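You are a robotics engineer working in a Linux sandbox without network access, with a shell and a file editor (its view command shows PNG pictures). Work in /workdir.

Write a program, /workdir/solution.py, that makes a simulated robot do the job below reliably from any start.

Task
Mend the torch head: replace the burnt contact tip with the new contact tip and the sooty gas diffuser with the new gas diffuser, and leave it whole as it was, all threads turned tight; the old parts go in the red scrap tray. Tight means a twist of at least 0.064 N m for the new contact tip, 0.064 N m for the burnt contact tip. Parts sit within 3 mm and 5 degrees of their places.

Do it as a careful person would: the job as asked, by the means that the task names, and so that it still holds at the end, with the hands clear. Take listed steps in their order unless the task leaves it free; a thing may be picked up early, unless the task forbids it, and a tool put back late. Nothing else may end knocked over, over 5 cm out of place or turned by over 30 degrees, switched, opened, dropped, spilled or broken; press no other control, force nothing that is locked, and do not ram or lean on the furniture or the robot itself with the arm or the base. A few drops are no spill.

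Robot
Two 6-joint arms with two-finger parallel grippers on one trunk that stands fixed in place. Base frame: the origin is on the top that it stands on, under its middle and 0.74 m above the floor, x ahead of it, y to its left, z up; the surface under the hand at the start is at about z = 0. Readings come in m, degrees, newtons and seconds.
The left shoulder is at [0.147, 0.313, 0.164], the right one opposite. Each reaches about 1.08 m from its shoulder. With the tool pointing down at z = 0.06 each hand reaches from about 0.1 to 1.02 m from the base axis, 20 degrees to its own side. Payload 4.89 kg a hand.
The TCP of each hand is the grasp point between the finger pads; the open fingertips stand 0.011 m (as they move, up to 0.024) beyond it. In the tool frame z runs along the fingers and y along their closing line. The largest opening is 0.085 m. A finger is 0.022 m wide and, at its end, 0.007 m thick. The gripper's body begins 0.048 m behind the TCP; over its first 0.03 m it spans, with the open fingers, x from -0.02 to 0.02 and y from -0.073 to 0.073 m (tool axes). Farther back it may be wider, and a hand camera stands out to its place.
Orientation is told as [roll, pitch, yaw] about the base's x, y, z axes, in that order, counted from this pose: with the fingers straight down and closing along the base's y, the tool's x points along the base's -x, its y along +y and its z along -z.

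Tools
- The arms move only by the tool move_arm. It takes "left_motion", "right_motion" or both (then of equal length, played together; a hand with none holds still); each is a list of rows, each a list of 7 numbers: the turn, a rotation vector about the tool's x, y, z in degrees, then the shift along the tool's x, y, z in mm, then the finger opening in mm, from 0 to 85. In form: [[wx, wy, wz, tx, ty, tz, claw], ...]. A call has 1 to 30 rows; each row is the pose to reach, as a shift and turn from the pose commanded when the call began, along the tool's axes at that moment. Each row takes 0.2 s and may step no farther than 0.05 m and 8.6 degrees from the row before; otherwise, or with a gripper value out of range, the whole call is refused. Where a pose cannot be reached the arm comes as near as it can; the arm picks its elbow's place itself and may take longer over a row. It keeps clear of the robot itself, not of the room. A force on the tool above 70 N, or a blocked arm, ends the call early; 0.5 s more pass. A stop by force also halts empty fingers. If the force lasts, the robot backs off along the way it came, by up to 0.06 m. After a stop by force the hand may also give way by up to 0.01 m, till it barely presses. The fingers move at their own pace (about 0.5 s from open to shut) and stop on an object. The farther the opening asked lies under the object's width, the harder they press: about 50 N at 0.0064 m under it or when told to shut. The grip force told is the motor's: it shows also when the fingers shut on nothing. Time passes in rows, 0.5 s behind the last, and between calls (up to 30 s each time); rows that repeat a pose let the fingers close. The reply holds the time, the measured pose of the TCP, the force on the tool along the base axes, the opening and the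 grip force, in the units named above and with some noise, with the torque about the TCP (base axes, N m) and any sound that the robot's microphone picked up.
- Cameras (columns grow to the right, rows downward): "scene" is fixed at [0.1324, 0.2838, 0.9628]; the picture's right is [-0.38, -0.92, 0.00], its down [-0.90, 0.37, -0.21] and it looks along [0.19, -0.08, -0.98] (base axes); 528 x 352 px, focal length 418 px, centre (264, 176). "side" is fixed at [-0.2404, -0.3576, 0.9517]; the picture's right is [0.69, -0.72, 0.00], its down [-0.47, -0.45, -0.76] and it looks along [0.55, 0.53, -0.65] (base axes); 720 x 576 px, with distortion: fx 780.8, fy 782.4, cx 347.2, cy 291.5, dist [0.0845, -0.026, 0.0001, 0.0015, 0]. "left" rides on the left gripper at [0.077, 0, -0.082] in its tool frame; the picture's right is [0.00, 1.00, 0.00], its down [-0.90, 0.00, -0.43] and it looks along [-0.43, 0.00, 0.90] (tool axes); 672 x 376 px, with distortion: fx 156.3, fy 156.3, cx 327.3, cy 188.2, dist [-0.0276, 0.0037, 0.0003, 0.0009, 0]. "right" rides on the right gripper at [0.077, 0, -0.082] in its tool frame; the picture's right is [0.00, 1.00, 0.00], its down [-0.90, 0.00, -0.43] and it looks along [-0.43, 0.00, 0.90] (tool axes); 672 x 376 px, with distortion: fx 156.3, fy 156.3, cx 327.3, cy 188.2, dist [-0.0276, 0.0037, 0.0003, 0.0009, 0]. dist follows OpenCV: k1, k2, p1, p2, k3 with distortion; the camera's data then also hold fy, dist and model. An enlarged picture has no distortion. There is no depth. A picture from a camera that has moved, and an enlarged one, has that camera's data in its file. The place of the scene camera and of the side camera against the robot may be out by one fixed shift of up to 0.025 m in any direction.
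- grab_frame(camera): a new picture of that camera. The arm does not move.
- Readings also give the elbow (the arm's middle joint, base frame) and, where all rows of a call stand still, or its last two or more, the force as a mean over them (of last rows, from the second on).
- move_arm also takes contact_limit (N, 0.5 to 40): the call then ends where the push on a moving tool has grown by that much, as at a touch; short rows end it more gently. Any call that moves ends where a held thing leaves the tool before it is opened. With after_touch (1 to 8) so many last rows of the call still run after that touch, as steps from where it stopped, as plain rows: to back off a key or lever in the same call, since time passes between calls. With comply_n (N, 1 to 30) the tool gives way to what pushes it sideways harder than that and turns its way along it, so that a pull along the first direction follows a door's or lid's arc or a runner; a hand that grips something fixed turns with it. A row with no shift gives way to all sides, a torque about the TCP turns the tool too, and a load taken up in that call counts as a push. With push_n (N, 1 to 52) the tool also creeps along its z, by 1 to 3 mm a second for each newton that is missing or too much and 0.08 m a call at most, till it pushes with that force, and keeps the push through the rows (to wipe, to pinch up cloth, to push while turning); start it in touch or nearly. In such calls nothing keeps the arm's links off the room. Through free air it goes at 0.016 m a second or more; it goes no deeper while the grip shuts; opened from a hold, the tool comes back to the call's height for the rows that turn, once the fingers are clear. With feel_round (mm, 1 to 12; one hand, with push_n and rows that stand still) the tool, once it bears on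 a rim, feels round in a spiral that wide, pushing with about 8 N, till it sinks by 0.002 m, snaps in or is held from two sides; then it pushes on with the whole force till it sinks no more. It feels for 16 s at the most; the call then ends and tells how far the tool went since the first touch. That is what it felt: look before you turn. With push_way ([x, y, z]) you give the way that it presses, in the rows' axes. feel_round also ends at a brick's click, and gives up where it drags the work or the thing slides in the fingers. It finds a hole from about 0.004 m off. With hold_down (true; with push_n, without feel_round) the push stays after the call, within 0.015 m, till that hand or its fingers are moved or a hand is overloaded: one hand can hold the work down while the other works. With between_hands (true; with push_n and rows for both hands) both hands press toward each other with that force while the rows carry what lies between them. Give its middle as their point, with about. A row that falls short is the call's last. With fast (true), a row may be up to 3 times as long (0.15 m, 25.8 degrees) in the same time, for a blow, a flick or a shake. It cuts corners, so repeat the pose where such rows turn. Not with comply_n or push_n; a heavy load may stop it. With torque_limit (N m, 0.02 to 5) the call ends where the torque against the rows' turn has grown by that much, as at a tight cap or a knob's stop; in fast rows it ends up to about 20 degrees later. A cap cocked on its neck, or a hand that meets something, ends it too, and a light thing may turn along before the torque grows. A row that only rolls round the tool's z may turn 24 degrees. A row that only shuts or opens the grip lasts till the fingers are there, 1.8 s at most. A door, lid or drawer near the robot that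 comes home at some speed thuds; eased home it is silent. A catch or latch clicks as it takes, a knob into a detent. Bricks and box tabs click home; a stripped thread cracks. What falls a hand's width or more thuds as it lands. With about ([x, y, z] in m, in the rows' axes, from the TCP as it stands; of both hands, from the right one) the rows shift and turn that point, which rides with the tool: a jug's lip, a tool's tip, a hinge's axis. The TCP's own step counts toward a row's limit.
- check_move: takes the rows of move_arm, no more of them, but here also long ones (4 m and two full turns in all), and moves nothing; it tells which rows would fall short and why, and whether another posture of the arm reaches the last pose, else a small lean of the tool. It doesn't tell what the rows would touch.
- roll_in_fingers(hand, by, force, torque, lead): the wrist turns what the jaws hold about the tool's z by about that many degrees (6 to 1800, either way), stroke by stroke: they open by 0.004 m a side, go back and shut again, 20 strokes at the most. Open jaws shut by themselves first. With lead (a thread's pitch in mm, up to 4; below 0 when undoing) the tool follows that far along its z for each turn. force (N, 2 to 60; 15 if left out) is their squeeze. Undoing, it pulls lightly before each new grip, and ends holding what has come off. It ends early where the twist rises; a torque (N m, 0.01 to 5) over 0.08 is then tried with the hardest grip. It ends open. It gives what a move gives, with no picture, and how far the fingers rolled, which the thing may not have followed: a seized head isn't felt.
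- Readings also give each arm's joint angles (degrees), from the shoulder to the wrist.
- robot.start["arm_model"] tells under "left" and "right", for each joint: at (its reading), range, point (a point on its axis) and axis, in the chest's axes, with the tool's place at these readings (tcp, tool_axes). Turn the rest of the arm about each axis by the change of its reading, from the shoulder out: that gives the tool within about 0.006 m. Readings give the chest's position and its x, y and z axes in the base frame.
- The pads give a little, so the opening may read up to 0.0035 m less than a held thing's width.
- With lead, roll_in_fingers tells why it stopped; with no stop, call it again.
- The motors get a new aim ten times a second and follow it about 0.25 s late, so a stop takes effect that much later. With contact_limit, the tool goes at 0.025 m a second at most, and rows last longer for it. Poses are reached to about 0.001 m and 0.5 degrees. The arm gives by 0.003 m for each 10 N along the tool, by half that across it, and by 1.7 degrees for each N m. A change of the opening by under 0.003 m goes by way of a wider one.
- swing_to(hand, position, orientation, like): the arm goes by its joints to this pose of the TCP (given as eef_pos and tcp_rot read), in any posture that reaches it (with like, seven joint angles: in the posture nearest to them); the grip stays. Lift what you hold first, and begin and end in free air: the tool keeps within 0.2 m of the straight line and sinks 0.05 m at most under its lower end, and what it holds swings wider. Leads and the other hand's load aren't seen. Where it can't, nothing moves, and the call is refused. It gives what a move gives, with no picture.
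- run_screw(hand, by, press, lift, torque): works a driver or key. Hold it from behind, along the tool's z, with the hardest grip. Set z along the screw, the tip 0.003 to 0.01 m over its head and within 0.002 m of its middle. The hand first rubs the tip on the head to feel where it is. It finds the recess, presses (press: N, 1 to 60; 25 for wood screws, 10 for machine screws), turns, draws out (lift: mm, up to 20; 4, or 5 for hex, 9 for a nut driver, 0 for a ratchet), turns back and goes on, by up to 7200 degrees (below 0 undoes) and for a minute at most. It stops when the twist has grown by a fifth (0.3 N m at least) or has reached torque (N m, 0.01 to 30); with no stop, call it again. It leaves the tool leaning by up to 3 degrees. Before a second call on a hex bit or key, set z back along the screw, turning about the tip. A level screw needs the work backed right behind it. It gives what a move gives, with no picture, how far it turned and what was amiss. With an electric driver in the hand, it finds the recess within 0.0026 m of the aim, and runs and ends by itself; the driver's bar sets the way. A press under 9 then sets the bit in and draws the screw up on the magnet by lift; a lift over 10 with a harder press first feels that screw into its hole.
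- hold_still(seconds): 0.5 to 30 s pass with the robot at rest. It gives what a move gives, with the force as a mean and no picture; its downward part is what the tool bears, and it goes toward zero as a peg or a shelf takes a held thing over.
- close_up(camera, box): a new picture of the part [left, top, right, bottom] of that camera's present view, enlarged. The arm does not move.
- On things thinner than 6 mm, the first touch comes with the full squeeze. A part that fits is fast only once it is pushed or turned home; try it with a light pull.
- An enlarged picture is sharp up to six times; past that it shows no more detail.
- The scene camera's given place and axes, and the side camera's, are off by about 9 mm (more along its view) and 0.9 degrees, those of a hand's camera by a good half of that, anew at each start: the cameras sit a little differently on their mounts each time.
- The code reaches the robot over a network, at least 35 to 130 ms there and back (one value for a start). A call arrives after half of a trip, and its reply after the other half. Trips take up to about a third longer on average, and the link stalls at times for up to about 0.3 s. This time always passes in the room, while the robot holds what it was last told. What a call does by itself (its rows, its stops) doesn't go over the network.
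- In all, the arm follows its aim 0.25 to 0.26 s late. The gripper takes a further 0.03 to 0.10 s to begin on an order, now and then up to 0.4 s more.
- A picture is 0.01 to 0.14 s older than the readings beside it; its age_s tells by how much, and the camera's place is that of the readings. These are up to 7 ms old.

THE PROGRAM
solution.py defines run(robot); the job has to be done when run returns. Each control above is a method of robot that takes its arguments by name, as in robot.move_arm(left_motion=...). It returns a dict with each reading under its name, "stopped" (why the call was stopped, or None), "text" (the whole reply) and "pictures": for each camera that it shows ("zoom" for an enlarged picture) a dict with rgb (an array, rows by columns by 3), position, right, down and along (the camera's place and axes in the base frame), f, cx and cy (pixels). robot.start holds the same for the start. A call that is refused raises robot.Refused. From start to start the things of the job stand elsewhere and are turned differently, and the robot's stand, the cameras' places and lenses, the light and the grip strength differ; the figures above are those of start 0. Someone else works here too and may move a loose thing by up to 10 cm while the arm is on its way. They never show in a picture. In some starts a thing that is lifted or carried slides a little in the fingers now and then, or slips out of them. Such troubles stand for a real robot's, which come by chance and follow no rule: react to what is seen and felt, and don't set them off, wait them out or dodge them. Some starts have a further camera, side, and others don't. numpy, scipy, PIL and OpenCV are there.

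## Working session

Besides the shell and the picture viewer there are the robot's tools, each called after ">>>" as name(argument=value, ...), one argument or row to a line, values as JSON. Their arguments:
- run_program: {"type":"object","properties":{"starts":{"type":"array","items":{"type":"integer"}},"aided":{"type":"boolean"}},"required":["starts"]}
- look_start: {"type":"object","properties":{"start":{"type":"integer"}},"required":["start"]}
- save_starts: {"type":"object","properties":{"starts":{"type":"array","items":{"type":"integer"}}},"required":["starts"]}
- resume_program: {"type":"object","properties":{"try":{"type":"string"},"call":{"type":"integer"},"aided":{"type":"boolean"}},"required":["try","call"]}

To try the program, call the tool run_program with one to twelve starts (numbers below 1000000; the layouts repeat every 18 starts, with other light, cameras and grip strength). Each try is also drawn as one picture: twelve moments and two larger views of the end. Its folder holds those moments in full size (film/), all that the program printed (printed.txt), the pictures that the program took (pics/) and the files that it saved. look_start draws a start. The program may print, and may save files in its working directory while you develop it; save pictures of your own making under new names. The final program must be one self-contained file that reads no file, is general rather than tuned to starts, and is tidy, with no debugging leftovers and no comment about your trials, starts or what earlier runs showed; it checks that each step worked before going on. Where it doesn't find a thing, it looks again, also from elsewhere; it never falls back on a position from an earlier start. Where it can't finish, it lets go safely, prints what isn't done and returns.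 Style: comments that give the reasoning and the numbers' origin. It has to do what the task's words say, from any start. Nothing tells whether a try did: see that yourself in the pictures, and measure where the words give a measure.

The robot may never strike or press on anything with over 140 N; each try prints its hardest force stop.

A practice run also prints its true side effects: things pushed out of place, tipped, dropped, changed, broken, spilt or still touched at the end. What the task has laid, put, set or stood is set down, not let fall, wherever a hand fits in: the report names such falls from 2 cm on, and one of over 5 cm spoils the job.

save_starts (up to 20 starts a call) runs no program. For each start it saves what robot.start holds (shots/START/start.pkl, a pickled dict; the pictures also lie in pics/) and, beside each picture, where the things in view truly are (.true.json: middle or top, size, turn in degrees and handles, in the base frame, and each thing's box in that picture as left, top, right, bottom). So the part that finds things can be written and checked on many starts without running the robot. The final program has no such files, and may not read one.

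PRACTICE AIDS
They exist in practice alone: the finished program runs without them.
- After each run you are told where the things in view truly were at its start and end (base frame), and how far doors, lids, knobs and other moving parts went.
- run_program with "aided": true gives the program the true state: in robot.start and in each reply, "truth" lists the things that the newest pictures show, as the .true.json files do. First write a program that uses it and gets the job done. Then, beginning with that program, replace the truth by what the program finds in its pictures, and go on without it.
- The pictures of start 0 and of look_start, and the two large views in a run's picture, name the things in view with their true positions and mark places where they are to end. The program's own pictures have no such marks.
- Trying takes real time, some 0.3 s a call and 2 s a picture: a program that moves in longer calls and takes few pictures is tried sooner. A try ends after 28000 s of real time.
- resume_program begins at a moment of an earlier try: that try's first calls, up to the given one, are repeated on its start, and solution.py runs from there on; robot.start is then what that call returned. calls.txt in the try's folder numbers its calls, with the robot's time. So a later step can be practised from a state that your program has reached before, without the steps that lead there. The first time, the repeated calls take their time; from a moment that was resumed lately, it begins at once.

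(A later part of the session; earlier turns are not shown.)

```bash
cd /workdir && cat dev/src/a_head.py dev/src/b_vision.py
```

```text
"""Mend the torch head: change the contact tip and the gas diffuser.

The leaflet gives the order. Nozzle off (it pulls off), diffuser off, burnt tip
unscrewed; then the new tip screwed in, the new diffuser slid over it and the
nozzle clicked on. The right hand does all of it and sees with its own camera,
whose mount it first measures on the torch.

Units: mm, degrees, N and N m; base frame, with the table top at z = 0.
A hand pose is (x, y, z, yaw, tilt). The hand's own frame sits at the TCP and
lines up with the base frame at zero angles: the fingers point along -z and
close along y, and the camera is on the -x side, which a positive tilt raises.
"""
import heapq
from collections import namedtuple
from functools import lru_cache
from itertools import islice, product, takewhile

import cv2
import numpy as np
from scipy.optimize import least_squares
from scipy.spatial.transform import Rotation

UP = np.array([0.0, 0.0, 1.0])

# The torch and its mount, as measured in enlarged pictures.
PLATE_TOP = 8.0
LABEL_SIZE = (30.4, 76.4)   # the white label on the plate
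LABEL_TO_AXIS = 28.0        # from the label's middle to the torch's axis
HOLDER_TOP = 145.0          # the mouth of the threaded tip holder
THREAD_START = 143.0        # a tip drops this far into the mouth before it bites
PITCH = 1.5

# The scrap tray and the wooden block that lies about: short side, long side, height.
TRAY_SIZE, TRAY_FLOOR = (90.0, 110.0, 22.0), 4.0
BLOCK_SIZE = (40.0, 40.0, 14.0)

# The task asks for 0.064 N m. A mean of three torque readings is good to 0.01 N m,
# so this is safely over it, and under the 0.15 N m or so at which the pads slip.
TIGHT = 0.105

# The gripper. Its linkage pushes the fingertips out as they shut; this is how far
# they stand beyond the TCP for some openings, as measured by touch.
FINGERTIPS = {26: 24.0, 41: 22.4, 54: 20.1, 66: 17.5, 85: 11.0}
PAD_HALF_WIDTH = 11.0
MAX_OPENING = 85.0
SQUEEZE = 12.0              # aiming this far under a part's width gives the full grip
PLAY = 10.0                 # open fingers stand this much wider than the part
TILT_RANGE = (-38.0, 62.0)  # beyond these the camera or the palm nears the table
TILTS = (0, 15, -15, 32, -32, 55)   # tried for a grip; the last two lie about a quarter turn apart

TRIES = 10                  # setbacks that one step may have

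# Colours as tones (log R/G, log G/B, log G) against the label's white, which
# takes out the light's strength and cast. Each comes with its spread.
Colour = namedtuple('Colour', 'tone spread')
TABLE = Colour((0.12, 0.24, -0.43), (0.035, 0.06, 0.22))
TRAY_RED = Colour((0.65, 0.02, -1.05), (0.14, 0.10, 0.50))
WOOD = Colour((0.195, 0.24, -0.62), (0.025, 0.05, 0.20))
PAPER = Colour((0.0, 0.0, 0.0), (0.05, 0.07, 0.25))
COPPER = Colour((0.41, 0.33, -0.60), (0.08, 0.07, 0.45))
STEEL = Colour((0.03, 0.03, -0.25), (0.045, 0.06, 0.30))
CERAMIC = Colour((0.01, 0.01, -0.03), (0.05, 0.06, 0.28))
SOOT = Colour((0.14, 0.10, -0.90), (0.045, 0.05, 0.22))
BURNT = Colour((0.12, 0.0, -1.33), (0.06, 0.06, 0.22))

# Where a part is: the middle of its foot and its axis, from foot to top.
Pose = namedtuple('Pose', 'foot axis')
# A solid to keep clear of: a box (its axes in columns), or the cylinder along z
# inside it if it is round, padded by a radius.
Box = namedtuple('Box', 'centre axes half pad round', defaults=(0.0, False))


class Setback(Exception):
    """A step did not work; it can be tried again after a new look."""


class NotFound(Setback):
    """A search from all sides has come to nothing, which uses up half of a step's tries."""


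def unit(v):
    return v / np.maximum(np.linalg.norm(v, axis=-1, keepdims=True), 1e-9)


def heading(yaw):
    return np.array([np.cos(np.radians(yaw)), np.sin(np.radians(yaw)), 0.0])


def yaw_of(direction):
    return np.degrees(np.arctan2(direction[1], direction[0]))


def turned(yaw):
    return np.column_stack([heading(yaw), heading(yaw + 90), UP])


def hand_axes(yaw, tilt, roll=0.0):
    return Rotation.from_euler('xyz', [roll, tilt, yaw], degrees=True).as_matrix()


def wrapped(angle):
    return (angle + 180) % 360 - 180


def fingertip(opening):
    return np.interp(opening, list(FINGERTIPS), list(FINGERTIPS.values()))


def frame_along(axis):
    """Some axes, in columns, whose z is the given one."""
    side = unit(np.cross(axis, UP if abs(axis[2]) < 0.9 else heading(90)))
    return np.column_stack([side, np.cross(axis, side), axis])


def lattice(xs, ys, zs=(0.0,)):
    return np.stack(np.meshgrid(xs, ys, zs, indexing='ij'), -1).reshape(-1, 3).astype(float)


def spread(reach, step):
    """Values from -reach to reach that include zero."""
    return step * np.arange(-int(reach / step), int(reach / step) + 1)


def circle(radius, z, count):
    """Points on a level circle round the z axis, and its tangents there."""
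    out = np.array([heading(360 * (k + 0.5) / count) for k in range(count)])
    return radius * out + z * UP, np.cross(UP, out)


def level_box(centre, half, yaw=0.0, pad=0.0):
    return Box(np.array(centre, float), turned(yaw), np.array(half, float), pad)


def pillar(box):
    """A level box drawn out down to the table."""
    top = box.centre[2] + box.half[2]
    return box._replace(centre=np.r_[box.centre[:2], top / 2], half=np.r_[box.half[:2], top / 2])


def corners(box):
    return box.centre + (lattice((-1, 1), (-1, 1), (-1, 1)) * (box.half + box.pad)) @ box.axes.T


def distance(box, points):
    """From the box's surface to each point; below zero inside."""
    out = abs((points - box.centre) @ box.axes)
    if box.round:
        out[..., 0], out[..., 1] = np.hypot(out[..., 0], out[..., 1]), 0
    out -= box.half
    return np.linalg.norm(np.maximum(out, 0), axis=-1) + np.minimum(out.max(-1), 0) - box.pad


def covers(box, points, margin=0.0):
    """Whether points lie over a level box, seen from above."""
    return (abs((points - box.centre) @ box.axes)[..., :2] < box.half[:2] + margin).all(-1)


class Shape:
    """A turned part, given by (height, radius) pairs from its foot up."""

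    def __init__(self, outside, bore, rims, radius, body, grip, seat):
        self.outside, self.bore = np.array(outside, float), np.array(bore, float)
        self.rims = rims        # the circles that show as edges
        self.radius = radius    # half the width that the fingers feel
        self.body = body        # the stretch that has this width
        self.grip = grip        # the TCP's height over the foot in a straight grip
        self.seat = seat        # the foot's height on the torch when home
        self.length = self.outside[-1, 0]
        self.gap = self.radius / 5  # spacing of model points and of search steps

    def centre(self, pose):
        return pose.foot + pose.axis * self.length / 2

    def box(self, pose, pad=0.5):
        half = np.array([self.radius, self.radius, self.length / 2])
        return Box(self.centre(pose), frame_along(pose.axis), half, pad, round=True)

    def posed(self, values):
        """The pose given by the x, y, z of its centre and its axis' yaw and lean."""
        axis = hand_axes(*values[3:]) @ UP
        return Pose(values[:3] - axis * self.length / 2, axis)

    def half_height(self, axis):
        """The height of its centre over the floor as it stands or lies."""
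        return self.length / 2 if abs(axis[2]) > 0.5 else self.radius

    def surface(self, pose):
        rings = [circle(np.interp(z, *self.outside.T), z, 8)[0] for z in np.linspace(0, self.length, 6)]
        return pose.foot + np.vstack(rings) @ frame_along(pose.axis).T

    def hidden(self, points, eye):
        """Which of its own points the part hides from an eye in its own frame."""
        steps = np.linspace(0.3, np.sqrt(self.length + self.radius), 40) ** 2
        rays = points[:, None] + steps[:, None] * unit(eye - points)[:, None]
        z, r, skin = rays[..., 2], np.hypot(rays[..., 0], rays[..., 1]), 0.12
        return ((z > skin) & (z < self.length - skin) & (r < np.interp(z, *self.outside.T) - skin)
                & (r > np.interp(z, *self.bore.T) + skin)).any(1)

    def outline(self, pose, eye):
        """The edges that an eye sees: points and tangents in the part's own frame."""
        eye = (eye - pose.foot) @ frame_along(pose.axis)
        edges = [circle(r, z, int(2 * np.pi * r / self.gap)) for z, r in self.rims]
        slant = np.hypot(*unit(eye)[:2])    # foreshortened flanks get fewer points
        for (z0, r0), (z1, r1) in zip(self.outside[:-1], self.outside[1:]):
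            count = int(slant * (z1 - z0) / self.gap)
            if count == 0:
                continue
            # A cone shows two straight edges, where the line of sight grazes it.
            cosine = (r0 + (r1 - r0) / (z1 - z0) * (eye[2] - z0)) / (np.hypot(*eye[:2]) + 1e-6)
            for sign in (1, -1) if abs(cosine) < 1 else ():
                out = heading(yaw_of(eye) + sign * np.degrees(np.arccos(cosine)))
                low, high = r0 * out + z0 * UP, r1 * out + z1 * UP
                share = (np.arange(count)[:, None] + 0.5) / count
                edges.append((low + share * (high - low), np.tile(unit(high - low), (count, 1))))
        points, tangents = (np.vstack(column) for column in zip(*edges))
        seen = ~self.hidden(points, eye)
        return points[seen], tangents[seen]

    def face(self, pose, eye):
        """Points, in its own frame, that face the eye. Only these show the part's
        own colour: at a glancing angle the metal mirrors the table."""
        eye = (eye - pose.foot) @ frame_along(pose.axis)
        patches = []
        for end, sign in ((0, -1), (-1, 1)):
            radius = (self.outside[end, 1] + max(self.bore[end, 1], 0)) / 2
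            patches.append((circle(radius, self.outside[end, 0], 16)[0], np.tile(sign * UP, (16, 1))))
        for z in np.linspace(0.1, 0.9, 6) * self.length:
            points, tangents = circle(np.interp(z, *self.outside.T), z, 16)
            patches.append((points, np.cross(tangents, UP)))
        points, normals = (np.vstack(column) for column in zip(*patches))
        facing = (normals * unit(eye - points)).sum(1)
        return points[facing > 0.85 * facing.max()]


# Sizes as measured in enlarged pictures. The grips leave the fingertips 6 mm or
# more over the foot, clear of the table and of the torch's shoulders.
NOZZLE = Shape(outside=[(0, 14), (20.5, 14), (21.5, 13.3), (57, 13.3), (76, 9.8)],
               bore=[(0, 11.2), (57, 11.2), (76, 7.85)], rims=[(0, 14), (0, 11.2), (76, 9.8), (76, 7.85)],
               radius=13.5, body=(0, 57), grip=45, seat=105)
DIFFUSER = Shape(outside=[(0, 10), (28, 10)], bore=[(0, 7), (28, 7)],
                 rims=[(0, 10), (0, 7), (28, 10), (28, 7)], radius=10, body=(0, 28), grip=30, seat=127)
TIP = Shape(outside=[(0, 3), (1.7, 4.1), (8, 4.1), (8.01, 5.85), (30, 5.85), (40, 3.4)],
            bore=[(0, -1), (40, -1)], rims=[(0, 3), (8, 5.85), (40, 3.4)],
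            radius=6, body=(8, 30), grip=36, seat=137)


class Part:
    def __init__(self, name, shape, colour, scrap=False):
        self.name, self.shape, self.colour, self.scrap = name, shape, colour, scrap
        self.pose = None    # where it was last seen or put; None if lost or in the hand


# ---------------------------------------------------------------- seeing

# A pose fitted to a picture, the share of the outline's points that met an
# edge there, and the likeness of the colour.
Match = namedtuple('Match', 'pose met likeness')


def sample(image, pixels):
    """The image's values at any array of pixel positions."""
    flat = pixels.reshape(-1, 2).astype(np.float32)
    count = len(flat)
    rows = np.vstack([flat, np.zeros((-count % 1024, 2), np.float32)]).reshape(-1, 1024, 2)
    values = cv2.remap(image, rows, None, cv2.INTER_LINEAR, borderMode=cv2.BORDER_REPLICATE)
    return values.reshape(-1, *image.shape[2:])[:count].reshape(pixels.shape[:-1] + image.shape[2:])


class View:
    """An enlarged, and so undistorted, picture of the hand camera.

    Its place is worked out from the TCP reading and the camera's mount. What is
    seen and where the hand goes then share one frame, whatever its own error.
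    """

    def __init__(self, picture, tcp, axes, mount, white=None):
        self.rgb = np.ascontiguousarray(picture['rgb'], np.float32)
        self.smooth = cv2.GaussianBlur(self.rgb, (0, 0), 0.8)
        # Edges are looked for in brightness and in hue. Hue is not dimmed by shade,
        # and is all that sets the burnt tip off from the dark plate or the tray.
        hue = 350 * np.diff(self.rgb) / (self.smooth.mean(2, keepdims=True) + 20)
        self.contrast = np.dstack([1.7 * self.rgb.mean(2), hue])
        self.fine_contrast = cv2.GaussianBlur(self.contrast, (0, 0), 0.8)
        self.focal, self.middle = picture['f'], np.array([picture['cx'], picture['cy']])
        self.tcp, self.hand, self.white = tcp, axes, white
        self.set_mount(mount)

    def set_mount(self, mount):
        place, axes = mount
        self.eye, self.axes = self.tcp + self.hand @ place, axes @ self.hand.T

    def project(self, points):
        seen = (points - self.eye) @ self.axes.T
        return self.middle + self.focal * seen[..., :2] / np.maximum(seen[..., 2:], 1.0)

    def on_level(self, pixels, z):
        """Where the rays through these pixels meet the height z."""
        flat = (np.asarray(pixels, float) - self.middle) / self.focal
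        rays = np.concatenate([flat, np.ones_like(flat[..., :1])], -1) @ self.axes
        return self.eye + rays * (z - self.eye[2]) / np.minimum(rays[..., 2:], -0.01)

    def aim(self):
        """The point of the table in the middle of the picture."""
        return self.on_level(np.array(self.rgb.shape[1::-1]) / 2, 0)

    def shows(self, pixels, margin=2):
        size = np.array(self.rgb.shape[1::-1])
        return ((pixels > margin) & (pixels < size - 1 - margin)).all(-1)

    def scale(self, point):
        """Pixels a millimetre at that point."""
        return self.focal / ((point - self.eye) @ self.axes[2])

    def likeness(self, colour):
        """For each pixel, 1 where it has that colour and 0 where it is far from it."""
        light = np.log((self.smooth + 4) / (self.white + 4))    # 4 calms the grain in the dark
        red, green, blue = light.transpose(2, 0, 1)
        off = (np.dstack([red - green, green - blue, green]) - colour.tone) / colour.spread
        return np.exp(-0.5 * (off ** 2).sum(2)).astype(np.float32)

    def edge_field(self, blur):
        """For each pixel the direction of its edge as (cos, sin) of twice the angle,
        so that dark-to-light and light-to-dark count alike. Its length levels off
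        at 1, so that one strong edge cannot outvote many faint ones."""
        image = cv2.GaussianBlur(self.contrast, (0, 0), blur)
        dx, dy = cv2.Sobel(image, -1, 1, 0) * blur / 8, cv2.Sobel(image, -1, 0, 1) * blur / 8
        xx, yy, xy = (dx * dx).sum(2), (dy * dy).sum(2), (dx * dy).sum(2)
        field = np.dstack([xx - yy, 2 * xy]) / (xx + yy + 4.0 ** 2)[..., None]
< truncated lines 329-364 >
...at), np.diag(1 / np.square(leeway, dtype=float))
        for reach in reaches:
            pixels, normals = self.across(*model(values))
            offsets, sure = self.nearest_edges(pixels, normals, reach)
            rates = np.column_stack([
                ((self.project(model(values + 0.01 * nudge)[0]) - pixels) * normals).sum(1) / 0.01
                for nudge in np.eye(len(values))])
            step = np.zeros(len(values))
            for width in reach * np.array([1, 0.5, 0.25, 0.25, 0.25]):  # strays count less and less
                weights = sure / (1 + ((rates @ step - offsets) / width) ** 2)
                step = np.linalg.solve(rates.T @ (rates * weights[:, None]) + stiffness,
                                       rates.T @ (weights * offsets) + stiffness @ (start - values))
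            values += step
        return values, (sure * (abs(rates @ step - offsets) < 1.2)).mean()

    def from_above(self, image, z, centre, half):
        """An image of this view laid out on the level z, a pixel a millimetre,
        and the points that its pixels stand for."""
        xs, ys = centre[0] + spread(half[0], 1), centre[1] + spread(half[1], 1)
        points = lattice(xs, ys, [z]).reshape(len(xs), len(ys), 3)
        pixels = self.project(points)
        return sample(image, pixels) * self.shows(pixels), points


def patches(mask):
    """The outlines of a mask's patches, the largest first."""
    found = cv2.findContours(mask.astype(np.uint8), cv2.RETR_LIST, cv2.CHAIN_APPROX_NONE)[0]
    return sorted(found, key=cv2.contourArea, reverse=True)


def rectangle_round(outline, points):
    """(x, y, yaw, short side, long side) round a patch in a view from above.
    The yaw runs along the short side, away from the robot."""
    (column, row), (first, second), angle = cv2.minAreaRect(outline)
    yaw = 90 - angle if first < second else -angle
    return np.array([*(points[0, 0, :2] + [row, column]), (yaw + 90) % 180 - 90,
                     min(first, second) + 1, max(first, second) + 1])


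def find_labels(view, centre, half):
    """Bright rectangles of the label's size. The white is not known yet, so they
    are cut out at several levels round the table's brightness."""
    grey, points = view.from_above(view.rgb.mean(2), PLATE_TOP, centre, half)
    labels = []
    for level in np.array([1.1, 0.95, 0.8]) * np.median(view.rgb.mean(2)):
        for outline in patches(grey > level):
            label = rectangle_round(outline, points)
            filled = cv2.contourArea(outline) > 0.75 * label[3] * label[4]
            if filled and (abs(label[3:] / LABEL_SIZE - 1) < [0.2, 0.12]).all():
                labels.append(label)
    return sorted(labels, key=lambda label: np.hypot(*(label[:2] - centre[:2])))


def rectangle_corners(rectangle, z=PLATE_TOP):
    signs = np.array([[1, 1, 0], [-1, 1, 0], [-1, -1, 0], [1, -1, 0]])
    return [*rectangle[:2], z] + (signs * [*rectangle[3:] / 2, 0]) @ turned(rectangle[2]).T


def rectangle_edges(rectangle, z=PLATE_TOP):
    ends = rectangle_corners(rectangle, z)
    sides = np.roll(ends, -1, 0) - ends
    points = ends + np.linspace(0.08, 0.92, 25)[:, None, None] * sides
    return points.reshape(-1, 3), np.tile(unit(sides), (25, 1))


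def white_of(view, label):
    """The label's white; its print covers less than a quarter of it."""
    inside = [*label[:2], PLATE_TOP] + lattice(spread(12, 1), spread(34, 1)) @ turned(label[2]).T
    return np.percentile(sample(view.smooth, view.project(inside)), 75, axis=0)


def rim_edges(top):
    """The two circles of the nozzle's upper rim round the point top."""
    points, tangents = zip(*(circle(radius, 0, 50) for _, radius in NOZZLE.rims[2:]))
    return top + np.vstack(points), np.vstack(tangents)


def calibrate(views, mount, label):
    """Finds the camera's true mount, the label and the top of the nozzle together.

    The given mount is off by some 5 mm, ten times what the diffuser's fit
    allows. With the hand turned to several yaws over the torch, only the true
    mount makes the label's corners and the nozzle's rim fall on the same points.
    """
    def mounted(error):
        return mount[0] + error[:3], Rotation.from_rotvec(error[3:], degrees=True).as_matrix() @ mount[1]

    def marks(label, top):
        return np.vstack([rectangle_corners(label), top + circle(NOZZLE.outside[-1, 1], 0, 4)[0]])

    def misses(values):
        for view in views:
            view.set_mount(mounted(values[:6]))
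        off = np.array([view.project(marks(values[6:11], values[11:])) for view in views]) - seen
        # Marks are good to 0.2 pixels; the mount's leeway is that of the robot's data.
        return np.r_[off.ravel() / 0.2, values[:3] / 6, values[3:6] / 0.6,
                     (values[9:11] - LABEL_SIZE) / 0.3, (values[13] - height) / 0.3]

    height = NOZZLE.seat + NOZZLE.length
    values = np.r_[np.zeros(6), label, *label[:2], height]
    for shifts in (lattice(spread(9, 0.7), spread(9, 0.7), spread(18, 3)),
                   lattice(spread(2, 0.5), spread(2, 0.5))):    # a second round with the first one's mount
        seen = []
        for view in views:
            view.set_mount(mounted(values[:6]))
            labels = find_labels(view, values[6:8], (70, 70))
            if not labels:
                raise Setback('the label on the plate is not in view')
            found = max((view.fit(rectangle_edges, cut, (20,) * 5) for cut in labels), key=lambda fit: fit[1])[0]
            top = np.r_[found[:2], height] + LABEL_TO_AXIS * heading(found[2])
            votes = view.agreement(view.edge_field(1.5), *rim_edges(top), shifts)
            top, met = view.fit(rim_edges, top + shifts[votes.argmax()], (20, 20, 10), (3, 2, 2))
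            if met < 0.6:
                raise Setback('the rim of the nozzle is not in view')
            seen.append(view.project(marks(found, top)))
        values = least_squares(misses, values).x
    if np.sqrt(np.mean(misses(values) ** 2)) > 4:
        raise Setback('the views of the torch do not agree')
    return mounted(values[:6]), values[6:11], values[11:]


def find_flat(view, colour, size):
    """A flat box of that colour and size (short side, long side, height), or None.
    Its patch is cut out at several levels of likeness, and then its edges are fitted:
    the upper rim, and the feet of the walls that face the camera."""
    def fitted(patch):
        def edges(values):
            (points, tangents), rise = rectangle_edges(np.r_[values, size[:2]], 0), size[2] * UP
            return np.vstack([points + rise, points[facing]]), np.vstack([tangents, tangents[facing]])

        def rough(turn):
            votes = view.agreement(field, *edges(patch[:3] + [0, 0, turn]), shifts)
            return votes.max(), patch[:3] + [*shifts[votes.argmax(), :2], turn]
        feet, along = rectangle_edges(patch, 0)
        facing = (np.cross(along, UP) * unit(view.eye - feet)).sum(1) > 0.1
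        return view.fit(edges, max(map(rough, spread(8, 2)), key=lambda trial: trial[0])[1], (3, 3, 3), (2, 2))

    like, points = view.from_above(view.likeness(colour), size[2], view.aim(), (260, 480))
    field, shifts = view.edge_field(1.0), lattice(spread(10, 1), spread(10, 1))
    for level in (0.1, 0.2, 0.35, 0.5):
        mask = cv2.morphologyEx((like > level).astype(np.uint8), cv2.MORPH_OPEN, np.ones((5, 5)))
        for outline in patches(mask)[:8]:
            patch = rectangle_round(outline, points)
            excess = patch[3:] - size[:2]
            if (excess > -6).all() and (excess < 8 + size[2] / 2).all():
                values, met = fitted(patch)
                if met > 0.42:  # from afar about half of a box's edges show; a shadow has fewer
                    return level_box([*values[:2], size[2] / 2], np.divide(size, 2), values[2])
    return None


def find_leaflet(view, torch):
    """The middle of the lower edge of the leaflet behind the torch, and the yaw that
    leads away behind it; None unless that edge shows from end to end, 420 mm.
    It is the line on which the most paper pixels lie that have none in front."""
    def in_line(yaw):
        depth = front @ heading(yaw)
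        return max(abs(depth - depth[:, None]) < 3, key=np.count_nonzero)

    def edge(values):
        side = heading(values[2] + 90)
        return [*values[:2], height] + spread(200, 4)[:, None] * side, np.tile(side, (101, 1))

    height = 4.0    # the board's thickness lifts the sheet off the table
    like, points = view.from_above(view.likeness(PAPER), height, torch + [200, 0, 0], (140, 400))
    paper = cv2.morphologyEx((like > 0.15).astype(np.uint8), cv2.MORPH_OPEN, np.ones((3, 3)))
    front = points[paper.argmax(0), np.arange(paper.shape[1])][paper.any(0)]
    if len(front) == 0:
        return None
    yaw = max(spread(30, 1), key=lambda yaw: in_line(yaw).sum())
    depth, along = (front[in_line(yaw)] @ turned(yaw))[:, :2].T
    if len(along) < 200 or not 390 < np.ptp(along) < 450:
        return None
    middle = turned(yaw) @ [depth.mean(), (along.min() + along.max()) / 2, 0]
    values = view.fit(edge, [*middle[:2], yaw], (3, 3, 1), (3, 2, 2))[0]
    return np.r_[values[:2], height], values[2]


def likely_places(view, part, bench):
    """Points on the table round the torch, the likeliest first, where a patch has the part's
    colour and about its size, and is not known to be another thing."""
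    like, radius = view.likeness(part.colour), part.shape.radius
    for box in bench.masks():
        outline = np.clip(view.project(corners(box)), -5000, 5000).astype(np.int32)
        cv2.fillConvexPoly(like, cv2.convexHull(outline), 0)
    table = np.zeros_like(like)
    for outline in patches(view.likeness(TABLE) > 0.4)[:1]:
        cv2.fillConvexPoly(table, cv2.convexHull(outline), 1)
    like, points = view.from_above(like * table, radius, bench.torch, (400, 480))
    near, around = (cv2.GaussianBlur(like, (0, 0), blur * radius) for blur in (0.6, 2.5))
    votes = near - around
    # A part fills a quarter of the wider blur at the most; what fills more is a larger thing.
    peaks = (votes == cv2.dilate(votes, np.ones((41, 41)))) & (votes > 0.04) & (around < 0.33)
    return points[peaks][np.argsort(-votes[peaks])]


def merit(match):
    return match.met + 0.5 * match.likeness


def best_match(view, part, trials, step, leeway, possible=lambda shape, pose: True, tip=None):
    """Searches the picture for a part by its outline and its colour.

    A trial is (centres, yaw, lean): places, step apart, to try with one direction
    of the axis. The best few are fitted finely, within the leeway of these five values.
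    tip is the foot of a standing contact tip that hides some of the part.
    """
    shape = part.shape
    step *= view.scale(trials[0][0][0])
    field, like = view.edge_field(max(1.0, 0.57 * step)), view.likeness(part.colour)

    def in_sight(points):
        return np.ones(len(points), bool) if tip is None else ~TIP.hidden(points - tip, view.eye - tip)

    def edges(pose):
        points, tangents = (vectors @ frame_along(pose.axis).T for vectors in shape.outline(pose, view.eye))
        seen = in_sight(pose.foot + points)
        return pose.foot + points[seen], tangents[seen]

    def colour(pose, shifts):
        face = pose.foot + shape.face(pose, view.eye) @ frame_along(pose.axis).T
        return sample(like, view.project(face[in_sight(face)] + shifts[:, None])).mean(-1)

    def rough(centres, yaw, lean):
        middle = centres.mean(0)
        pose, shifts = shape.posed(np.r_[middle, yaw, lean]), centres - middle
        votes = view.agreement(field, *edges(pose), shifts) + 0.5 * colour(pose, shifts)
        best = np.r_[centres[votes.argmax()], yaw, lean]
        return votes.max() * possible(shape, shape.posed(best)), best

    def fine(start):
        first = shape.posed(start)
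        points, tangents = edges(first)

        def model(values):
            pose = shape.posed(values)
            swing = Rotation.from_rotvec(np.cross(first.axis, pose.axis)).as_matrix()
            return pose.foot + (points - first.foot) @ swing.T, tangents @ swing.T
        values, met = view.fit(model, start, leeway, (max(3, 1.15 * step), 3, 2, 2))
        pose = shape.posed(values)
        return Match(pose, met * possible(shape, pose), colour(pose, np.zeros((1, 3)))[0])

    starts = sorted((rough(*trial) for trial in trials), key=lambda trial: -trial[0])[:5]
    return max((fine(start) for _, start in starts), key=merit)


def match_resting(view, part, near, bench):
    """The part standing on either end or lying any way round, close to the line of sight to near."""
    shape, trials, leeway = part.shape, [], (10, 10, 0.3, 10, 0.5)
    offsets = spread(12 + shape.length / 4, 0.7 * shape.gap)
    for yaw, lean in [(0, 0), (0, 180)] + [(yaw, 90) for yaw in range(0, 360, 10)]:
        height = shape.half_height(hand_axes(yaw, lean) @ UP)
        centres = view.on_level(view.project(near), bench.floor_under(near) + height) + lattice(offsets, offsets)
        centres[:, 2] = bench.floor_under(centres) + height
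        trials.append((centres, yaw, lean))
    first = best_match(view, part, trials, 0.7 * shape.gap, leeway, bench.can_rest)
    if abs(first.pose.axis[2]) > 0.5:
        return first
    # The flanks of a lying part are faint beside its shadow: it takes a finer
    # search to tell the two apart, and the part's foot from its top.
    centres = shape.centre(first.pose) + lattice(spread(5, 0.5), spread(5, 0.5))
    trials = [(centres, yaw_of(first.pose.axis) + way + turn, 90) for way in (0, 180) for turn in spread(7.5, 1.5)]
    return max(first, best_match(view, part, trials, 0.5, leeway, bench.can_rest), key=merit)


def match_on_torch(view, part, torch, lean):
    """The part on the torch's axis, home or at any height over that; upright, or
    leaning any way by about so many degrees."""
    shape = part.shape
    aside = spread(1 + lean / 2, 0.5)
    centres = torch + lattice(aside, aside, spread(2, 0.5)) + shape.length / 2 * UP
    trials = [(centres + height * UP, yaw, lean) for height in np.arange(shape.seat, HOLDER_TOP + 12, 4)
              for yaw in (range(0, 360, 60) if lean else [0])]
    leeway = (0.5, 0.5, 5, 30, 2) if lean else (0.2, 0.2, 5, 0.1, 0.5)
    return best_match(view, part, trials, 0.5, leeway, tip=torch + TIP.seat * UP if shape is DIFFUSER else None)


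def match_in_hand(view, part, expected):
    """The part along the fingers, in a view in the hand's frame. One view cannot tell
    a shift along the line of sight, so only a slide along the fingers is searched for."""
    shape = part.shape
    lean = np.degrees(np.arctan2(expected.axis[0], expected.axis[2]))
    centres = shape.centre(expected) + lattice([0], [0], spread(2, 0.5))
    trials = [(centres + slide * UP, 0, lean) for slide in range(-28, 13, 4)]
    return best_match(view, part, trials, 0.5, (0.05, 0.05, 5, 0.05, 0.05))
```

```bash
cd /workdir && sed -n 72,116p dev/src/b_vision.py; cat dev/src/c_bench.py
```

```text
        at 1, so that one strong edge cannot outvote many faint ones."""
        image = cv2.GaussianBlur(self.contrast, (0, 0), blur)
        dx, dy = cv2.Sobel(image, -1, 1, 0) * blur / 8, cv2.Sobel(image, -1, 0, 1) * blur / 8
        xx, yy, xy = (dx * dx).sum(2), (dy * dy).sum(2), (dx * dy).sum(2)
        field = np.dstack([xx - yy, 2 * xy]) / (xx + yy + 4.0 ** 2)[..., None]
        field[[0, -1]] = field[:, [0, -1]] = 0
        return field

    def across(self, points, tangents):
        """The pixels of edge points and the edges' normals in the picture."""
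        pixels = self.project(points)
        along = unit(self.project(points + 0.1 * tangents) - pixels)
        return pixels, along[:, ::-1] * [-1, 1]

    def agreement(self, field, points, tangents, shifts):
        """How well the picture's edges run along a model's, for each shift of it (1 at best)."""
        nx, ny = self.across(points, tangents)[1].T
        wanted = np.column_stack([nx * nx - ny * ny, 2 * nx * ny])
        return (sample(field, self.project(points + shifts[:, None])) * wanted).sum(-1).mean(-1)

    def nearest_edges(self, pixels, normals, reach):
        """How far along each normal the picture has an edge, and how sure that is."""
        steps = spread(reach + 1, 0.5)
        lines = pixels[:, None] + steps[:, None] * normals[:, None]
        beside = (normals[:, ::-1] * [1.5, -1.5])[:, None]
        colours = sum(sample(self.fine_contrast, lines + k * beside) for k in (-1, 0, 1)) / 3
        slope, steps = np.linalg.norm(colours[:, 2:] - colours[:, :-2], axis=-1), steps[2:-2]
        before, at, after = slope[:, :-2], slope[:, 1:-1], slope[:, 2:]
        peaks = (at >= before) & (at > after)
        best = (peaks * np.sqrt(at) * np.exp(-(steps / reach) ** 2)).argmax(1)
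        before, at, after = (v[np.arange(len(best)), best] for v in (before, at, after))
        between = np.clip((before - after) / np.minimum(before - 2 * at + after, -1e-6), -1, 1) / 4
        return steps[best] + between, at ** 2 / (at ** 2 + 5.0 ** 2) * peaks.any(1) * self.shows(pixels)

    def fit(self, model, start, leeway, reaches=(5, 3, 2, 2)):
        """Moves a model's edges onto the picture's, to a fraction of a pixel.

        model(values) gives points and tangents; leeway says how far each value
        may be off. Returns the values and the share of points that met an edge.
        """
        values, stiffness = np.array(start, float), np.diag(1 / np.square(leeway, dtype=float))
        for reach in reaches:
            pixels, normals = self.across(*model(values))
            offsets, sure = self.nearest_edges(pixels, normals, reach)
            rates = np.column_stack([
# ---------------------------------------------------------------- planning

# A pose of the hand with its cost, the fingers' opening, what they carry there (as in
# hand_model) and the part's pose in them once they are shut.
Option = namedtuple('Option', 'cost pose opening load held')


def block_of_points(xs, ys, zs, spacing):
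    return lattice(*(np.linspace(low, high, int((high - low) / spacing) + 2) for low, high in (xs, ys, zs)))


@lru_cache
def hand_model(opening):
    """The fingers and the rest of the hand as (points in the hand's frame, padding).
    The sizes are the robot's data, filled in from pictures of the hand. The fingers
    also take up the room through which they are going to shut."""
    inner, wide = opening / 2, (-PAD_HALF_WIDTH, PAD_HALF_WIDTH)
    tips = -fingertip(opening - PLAY)
    finger = np.vstack([block_of_points(wide, (inner - PLAY / 2 + 1, inner + 7.5), (tips, -10), 4),
                        block_of_points(wide, (inner, inner + 20), (-9, 15), 8)])
    links = np.vstack([block_of_points((-16, 16), (inner, inner + 37), (18, 48), 12),
                       block_of_points((-17, 17), (0, 70), (51, 78), 12)])
    palm = np.vstack([circle(38, z, 18)[0] for z in range(81, 170, 14)])
    camera = block_of_points((-97, -45), (-20, 20), (62, 102), 13)
    socket = block_of_points((35, 52), (-15, 15), (95, 160), 15)
    return [(np.vstack([finger, finger * [1, -1, 1]]), 0.0),
            (np.vstack([links, links * [1, -1, 1], palm, camera, socket]), 3.0)]


def transformed(pose, axes, shift):
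    return Pose(axes @ pose.foot + shift, axes @ pose.axis)


def held_pose(shape, pose, tcp, axes, endwise):
    """A part's pose in the hand's frame once the fingers have shut on its ends or its flanks."""
    pose = transformed(pose, axes.T, -axes.T @ tcp)
    axis = unit(pose.axis * ([0, 1, 0] if endwise else [1, 0, 1]) + 1e-6 * heading(90))
    if shape is DIFFUSER and axis[2] < 0:   # both its ends are alike
        axis = -axis
    return Pose(shape.centre(pose) * [1, 0, 1] - axis * shape.length / 2, axis)


def ways_to_rest(held):
    """The tilts of the hand at which the part can be put down, each with the quarter
    turns that it then still lacks to stand on its foot; the fewest first."""
    if abs(held.axis[1]) > 0.5:
        return [(0.0, 1)]
    upright = -np.degrees(np.arctan2(held.axis[0], held.axis[2]))
    ways = [(wrapped(upright - 90 * turns), abs(turns)) for turns in (0, 1, -1, 2)]
    ways = [way for way in ways if TILT_RANGE[0] <= way[0] <= TILT_RANGE[1]]
    # To stand on it, the foot has to stick out past the fingertips' corners.
    tips = lattice((-PAD_HALF_WIDTH, PAD_HALF_WIDTH), [0], [-fingertip(0)])
    sticks_out = ((tips - held.foot) @ held.axis).min() > 3
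    return [way for way in ways if way[1] or sticks_out] or ways


def spot_on_pad(depth, tilt, width):
    """The point of the hand's frame that lies depth mm higher than the pads' lowest
    corner, as far from their edges as it can be."""
    sine, cosine = abs(np.sin(np.radians(tilt))), np.cos(np.radians(tilt))
    inward = min(PAD_HALF_WIDTH, depth / (2 * sine + 1e-9))
    return np.array([np.sign(tilt) * (PAD_HALF_WIDTH - inward), 0,
                     (depth - inward * sine) / cosine - fingertip(width)])


def is_firm(shape, held, width):
    """Whether the pads cover the middle of the part's ends, or a fifth of the line along its flank."""
    if abs(held.axis[1]) > 0.5:
        line = shape.centre(held)[None]
    else:
        line = held.foot + np.linspace(*shape.body, 25)[:, None] * held.axis
    inside = (abs(line[:, 0]) < PAD_HALF_WIDTH - 1) & (line[:, 2] > 1 - fingertip(width))
    return inside.mean() > 0.2


def is_straight(shape, held):
    """Whether the part can go on the torch as it is held. The tip is turned about
    the hand's axis, so it must lie on it; for the others the hand can make up."""
    aside, lean = (1.0, 2.0) if shape is TIP else (6.0, 5.0)
    return (held.axis[2] > np.cos(np.radians(lean)) and abs(held.foot[0]) < aside
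            and -3 < -held.foot[2] - shape.grip < 9)


def regrips(shape, held):
    """How often the part has yet to be put down and gripped anew."""
    return 0 if is_straight(shape, held) else 1 + ways_to_rest(held)[0][1]


def pose_to_put(held, centre, shape, yaw, tilt):
    """The hand pose that brings the centre of the held part to that point."""
    return np.r_[centre - hand_axes(yaw, tilt) @ shape.centre(held), yaw, tilt]


class Bench:
    """What stands on the table, and which poses of the hand keep clear of it."""

    def __init__(self, start, parts):
        self.parts = parts
        self.torch = self.tray = self.block = self.leaflet = self.back = self.plate = self.label = None
        self.mount, self.lookalikes, self.blind_spots, self.bare = [], [], [], np.zeros((0, 3))
        self.tried = []     # the hand poses of the grips and puts so far
        self.shoulder, other_shoulder = (1000 * np.add(start['arm_model'][side]['point'][0], start['chest position'])
                                         for side in ('right', 'left'))
        # The trunk's pole, the room that the right arm needs round its own base,
        # the trunk's foot, and the left arm up to its shoulder.
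        self.robot = [level_box((0, 0, 500), (0, 0, 500), pad=40), level_box(self.shoulder, (0, 0, 240), pad=120),
                      level_box((0, 0, 20), (0, 0, 20), pad=62), level_box(other_shoulder - 80 * UP, (0, 0, 80), pad=85)]

    def set_torch(self, torch, yaw):
        """Lays out the torch's mount from its axis; x leads away from the label."""
        def box(centre, half, pad=0.0):
            return level_box(torch + turned(yaw) @ centre, half, yaw, pad)
        self.torch, self.plate = torch, box((19, 0, 4), (64, 60, 4))
        bolts = [box((x, y, 7), (0, 0, 0), 7) for x in (-34, 72) for y in (-49, 49)]
        clamp = box((47, 0, 29), (23, 23, 29))
        neck = [box((12, 0, 40), (6, 0, 12), 10), box((0, 0, 80), (0, 0, 35), 13.5)]    # its bend and its stem
        inlet, holder = box((82, 0, 31), (12, 11, 11)), box((0, 0, 130), (0, 0, 10), 6.5)
        self.label = box((-LABEL_TO_AXIS, 0, PLATE_TOP), (*np.divide(LABEL_SIZE, 2), 0), 2)
        self.mount = [self.plate, clamp, *bolts, *neck, inlet, holder]
        self.lookalikes = [clamp, *bolts, *neck, self.label]
        # On the label and round the neck's foot a part does not stand out by its colour.
        self.blind_spots = torch + lattice((-LABEL_TO_AXIS, 10), (-20, 20), [PLATE_TOP]) @ turned(yaw).T

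    def note(self, view):
        """Updates the tray, the block, the leaflet and the bare table from a wide view."""
        self.tray = find_flat(view, TRAY_RED, TRAY_SIZE) or self.tray
        self.block = find_flat(view, WOOD, BLOCK_SIZE) or self.block
        front = find_leaflet(view, self.torch)
        if front:
            # It is 300 mm tall and leans back by 27 degrees; 26 is on the safe side.
            axes = hand_axes(front[1], 26)
            self.leaflet = Box(front[0] + axes @ [40, 0, 150], axes, np.array([40, 215, 150]))
            # Beside it stand a wall and another board. Higher than the fingers,
            # the arm keeps in front of the leaflet's slope all along the bench.
            axes = hand_axes(0, 24)
            self.back = Box(front[0] + axes @ [115, 0, 380], axes, np.array([100, 1000, 220]))
        like, points = view.from_above(view.likeness(TABLE), 0, self.torch, (260, 340))
        bare = cv2.erode((cv2.medianBlur(like, 5) > 0.05).astype(np.uint8), np.ones((61, 61)), borderValue=0)
        self.bare = np.vstack([self.bare, points[::30, ::30][bare[::30, ::30] > 0]])
        self.bare = np.unique(self.bare, axis=0)

    def masks(self):
        """The known things that have colours like those of the parts."""
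        others = [part.shape.box(part.pose, pad=3) for part in self.parts if part.pose]
        return filter(None, self.lookalikes + self.robot[2:] + others + [self.leaflet])

    def can_rest(self, shape, pose):
        """Whether a part can rest there. What lies inside the mount or the leaflet, or within
        3 degrees of square on the label, is only made up of their edges and print."""
        if covers(self.label, shape.centre(pose)) and abs(pose.axis @ self.label.axes)[:2].max() > np.cos(np.radians(3)):
            return False
        core = pose.foot + np.linspace(shape.radius, shape.length - shape.radius, 5)[:, None] * pose.axis
        return min(distance(box, core).min() for box in filter(None, self.mount + [self.leaflet])) > shape.radius / 2

    def on_torch(self, part):
        return part.pose is not None and part.pose.foot[2] > NOZZLE.seat - 5

    def in_tray(self, part):
        return (part.pose is not None and self.tray is not None
                and covers(self.tray, part.shape.centre(part.pose), -5))

    def floor_under(self, points):
        floor = np.zeros(np.shape(points)[:-1])
        for box, top in ((self.plate, PLATE_TOP), (self.tray, TRAY_FLOOR), (self.block, BLOCK_SIZE[2])):
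            if box is not None:
                floor = np.where(covers(box, points), top, floor)
        return floor

    def solids(self, without=None):
        """Everything but the table and one part, as boxes. The hand comes straight down,
        so the room under the mount's overhangs is of no use to it."""
        solids = self.robot + [pillar(box) for box in self.mount]
        solids += [box for box in (self.block, self.leaflet, self.back) if box]
        if self.tray:   # its walls are 5 mm thick
            centre, axes, half = self.tray[:3]
            solids.append(Box(centre * [1, 1, 0], axes, np.array([*half[:2], TRAY_FLOOR])))
            for side in np.vstack([np.eye(3)[:2], -np.eye(3)[:2]]):
                solids.append(Box(centre + axes @ (side * (half - 2.5)), axes, np.where(side, 2.5, half)))
        return solids + [part.shape.box(part.pose) for part in self.parts if part.pose and part is not without]

    def bearing(self, wrist):
        """The yaw of the right arm's plane, which passes 134 mm beside the wrist.
        The hand turns 175 degrees to either side of it."""
        out = (wrist - self.shoulder)[:2]
        return yaw_of(out) - np.degrees(np.arcsin(min(1.0, 134 / np.linalg.norm(out))))

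    def yaws(self, point, first, step):
        """The yaws, in steps from the first, that the wrist allows over that point."""
        middle = self.bearing(point)
        yaws = middle + wrapped(first + np.arange(0, 360, step) - middle)
        return yaws[abs(yaws - middle) < 168]

    def wrist(self, pose):
        """Points along the wrist, up to the forearm's end. By the arm's model its joints
        lie 242 mm behind the TCP, 100 mm on from there and 127 mm to the side."""
        back = hand_axes(*pose[3:]) @ UP
        wrist = pose[:3] + 242 * back
        side = heading(self.bearing(wrist) - 90)
        bend = wrist + 100 * unit(np.cross(side, back))
        return np.array([wrist - 55 * back, wrist, (wrist + bend) / 2, bend, bend + 64 * side, bend + 127 * side])

    def reaches(self, pose):
        """Whether upper arm and forearm, 817 mm in all, reach there and can then lift by 100 mm."""
        return np.linalg.norm(self.wrist(pose)[-1] + 100 * UP - self.shoulder) < 812

    def gaps(self, pose, opening, load, solids):
        """For the fingers, the rest of the hand, the load and the wrist in turn: how far
        they stay from each of the solids and, last, their height over the table."""
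        axes = hand_axes(*pose[3:])
        groups = [(pose[:3] + points @ axes.T, pad) for points, pad in hand_model(round(opening)) + load]
        for points, pad in groups + [(self.wrist(pose), 62.0)]:
            yield np.array([distance(box, points).min() for box in solids] + [points[:, 2].min()]) - pad

    def route(self, start, goal, opening, load):
        """The straight way from start to a pose over the goal, raised where it would
        come within 15 mm of something. It also passes over the height of the tallest
        loose part, since someone may have moved that."""
        def clear(pose):
            return all(gaps.min() > 15 and gaps[-1] > NOZZLE.length + 8
                       for gaps in self.gaps(pose, opening, load, solids))
        solids, change = self.solids()[len(self.robot):], goal - start    # the arm itself minds the robot
        count = int(max(np.linalg.norm(change[:3]) / 25, np.linalg.norm(change[3:]) / 7)) + 2
        poses = np.linspace(start, goal, count)
        for pose in poses:
            while not clear(pose):
                pose[2] += 8
        heights = poses[:, 2]   # one hump, with no dips between two things
        poses[:, 2] = np.minimum(np.maximum.accumulate(heights), np.maximum.accumulate(heights[::-1])[::-1])
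        return poses

    def ranked(self, options, solids):
        """Of the options, those in reach that touch nothing, the best first.

        Each like pose that was used before adds 3 to the cost, so that a new try is
        another one. Nearness to each solid adds 4 at 5 mm and 0.3 at 20 mm. That is
        dear to work out, so it is only done for those that may still come first.
        """
        def repeats(pose):
            return sum((abs(pose - old) < (30, 30, 30, 40, 10)).all() for old in self.tried)
        queue = [(option.cost + 3 * repeats(option.pose), index, False) for index, option in enumerate(options)]
        heapq.heapify(queue)
        while queue:
            cost, index, rated = heapq.heappop(queue)
            option = options[index]
            if rated:
                yield option
            elif self.reaches(option.pose):
                rows = self.gaps(option.pose, option.opening, option.load, solids)
                gaps = np.array(list(takewhile(lambda row: row.min() > 0.5, rows)))
                if len(gaps) == 3 + len(option.load):
                    nearness = np.exp(-gaps[:, :-1].min(0) / 6).sum() + np.exp(-gaps[1, -1] / 6)
                    heapq.heappush(queue, (cost + 10 * nearness, index, True))

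    def grips(self, part, pose):
        """Ways to grip a loose part that has this pose, the best first.

        A part that is to be mounted has to end up straight in the fingers. A lying
        one is taken with the hand tilted one way and stood up with it tilted the
        other way; each such putting down and gripping anew costs 4. Where there is no
        room to grip it across, it is taken by its ends.
        """
        shape, (foot, axis) = part.shape, pose
        centre, standing = shape.centre(pose), abs(axis[2]) > 0.5
        # The pads' lowest corner ends as low as in the straight grip, or just clear of the floor.
        # It may also stay over the plate or the block, if it is still under the part's middle.
        lowest = centre[2] - shape.half_height(axis) + (shape.grip - fingertip(0) if standing else 1.3)
        lows = [lowest] + [z for z in np.add((PLATE_TOP, BLOCK_SIZE[2]), 1.3) if lowest < z < centre[2] - 1.5]
        options = []
        for yaw in self.yaws(centre, 0.0, 15) if standing else self.yaws(centre, yaw_of(axis), 90):
            endwise = abs(heading(yaw + 90) @ axis) > 0.5
            width = shape.length if endwise else 2 * shape.radius
            pinch = centre if endwise else foot + np.mean(shape.body) * axis
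            for low, tilt, aside in product(lows, TILTS, spread(16, 4)):
                axes = hand_axes(yaw, tilt)
                tcp = pinch + aside * heading(yaw) - axes @ spot_on_pad(pinch[2] - low, tilt, width)
                held = held_pose(shape, pose, tcp, axes, endwise)
                cost = abs(yaw) / 200 + abs(tilt) / 50 + abs(aside) / 8 + (low - lowest) / 4 + 5 * endwise
                if is_firm(shape, held, width):
                    options.append(Option(cost + (0 if part.scrap else 4 * regrips(shape, held)),
                                          np.r_[tcp, yaw, tilt], min(width + PLAY, MAX_OPENING), [], held))
        return self.ranked(options, self.solids(without=part))

    def presses(self, part):
        """Ways to set the shut fingers on top of a part, the best first."""
        shape, (foot, axis) = part.shape, part.pose
        points = [shape.centre(part.pose)] if abs(axis[2]) > 0.5 else foot + np.linspace(*shape.body, 3)[:, None] * axis
        options = []
        for point, yaw, tilt in product(points, self.yaws(foot, yaw_of(axis), 30), TILTS):
            tcp = point + (shape.half_height(axis) + 1) * UP - hand_axes(yaw, tilt) @ spot_on_pad(0, tilt, 0)
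            options.append(Option(abs(yaw) / 200 + abs(tilt) / 20, np.r_[tcp, yaw, tilt], 0, [], None))
        return self.ranked(options, self.solids(without=part))

    def way_out(self, part):
        """The shift of 30 mm along which a part has the most room. Lengthwise is better
        than crosswise, where a lying part rolls out from under the fingers."""
        def cost(way):
            path = ends + np.linspace(0.2, 1, 5)[:, None, None] * 30 * way
            gaps = np.array([distance(box, path).min(1) for box in walls]) - shape.radius
            return np.exp(-gaps / 10).sum() * (1 if standing else 2 - (way @ axis) ** 2)
        shape, (foot, axis) = part.shape, part.pose
        standing = abs(axis[2]) > 0.5
        ends = foot + np.linspace(0.2, 0.8, 5)[:, None] * shape.length * axis
        walls = [box for box in self.solids(without=part) if corners(box)[:, 2].max() > self.floor_under(foot) + 1]
        return 30 * min((heading(yaw_of(axis) + turn) for turn in range(0, 360, 30)), key=cost)

    def free_spots(self, near):
        """Bare spots, each with a cost for lack of room round it and for its distance."""
        room = np.min([distance(box, self.bare + 20 * UP) for box in self.solids()], 0)
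        costs = np.maximum(110 - room, 0) / 10 + np.linalg.norm((self.bare - near)[:, :2], axis=1) / 100
        return [(costs[k], self.bare[k]) for k in np.argsort(costs)[:80] if room[k] > 35]

    def tray_spots(self):
        """Spots on the tray's floor and, for when the hand does not fit in that deep, 12 mm over it."""
        spots = self.tray.centre * [1, 1, 0] + lattice(spread(24, 12), spread(36, 12), (0, 12)) @ self.tray.axes.T
        return [(spot[2], spot) for spot in spots]

    def puts(self, part, held, width, spots):
        """Ways to hold the part 2 mm over one of the spots, the best first. A part that
        is still needed is put only where the next grip can do better than this one."""
        def leads_on(put):
            resting = transformed(held, hand_axes(*put.pose[3:]), put.pose[:3] - 2 * UP)
            grip = next(self.grips(part, resting), None)
            return grip is not None and regrips(shape, grip.held) < max(regrips(shape, held), 1)

        shape, options = part.shape, []
        load = [(shape.surface(held), 0.0)]
        for (cost, spot), (tilt, turns) in product(spots, ways_to_rest(held)):
            for yaw in self.yaws(spot, 0.0, 30):
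                height = self.floor_under(spot) + shape.half_height(hand_axes(yaw, tilt) @ held.axis) + 2
                pose = pose_to_put(held, spot + height * UP, shape, yaw, tilt)
                total = cost + abs(yaw) / 200 + abs(tilt) / 50 + (0 if part.scrap else 20 * turns)
                options.append(Option(total, pose, width + PLAY, load, held))
        return (put for put in self.ranked(options, self.solids()) if part.scrap or leads_on(put))
```

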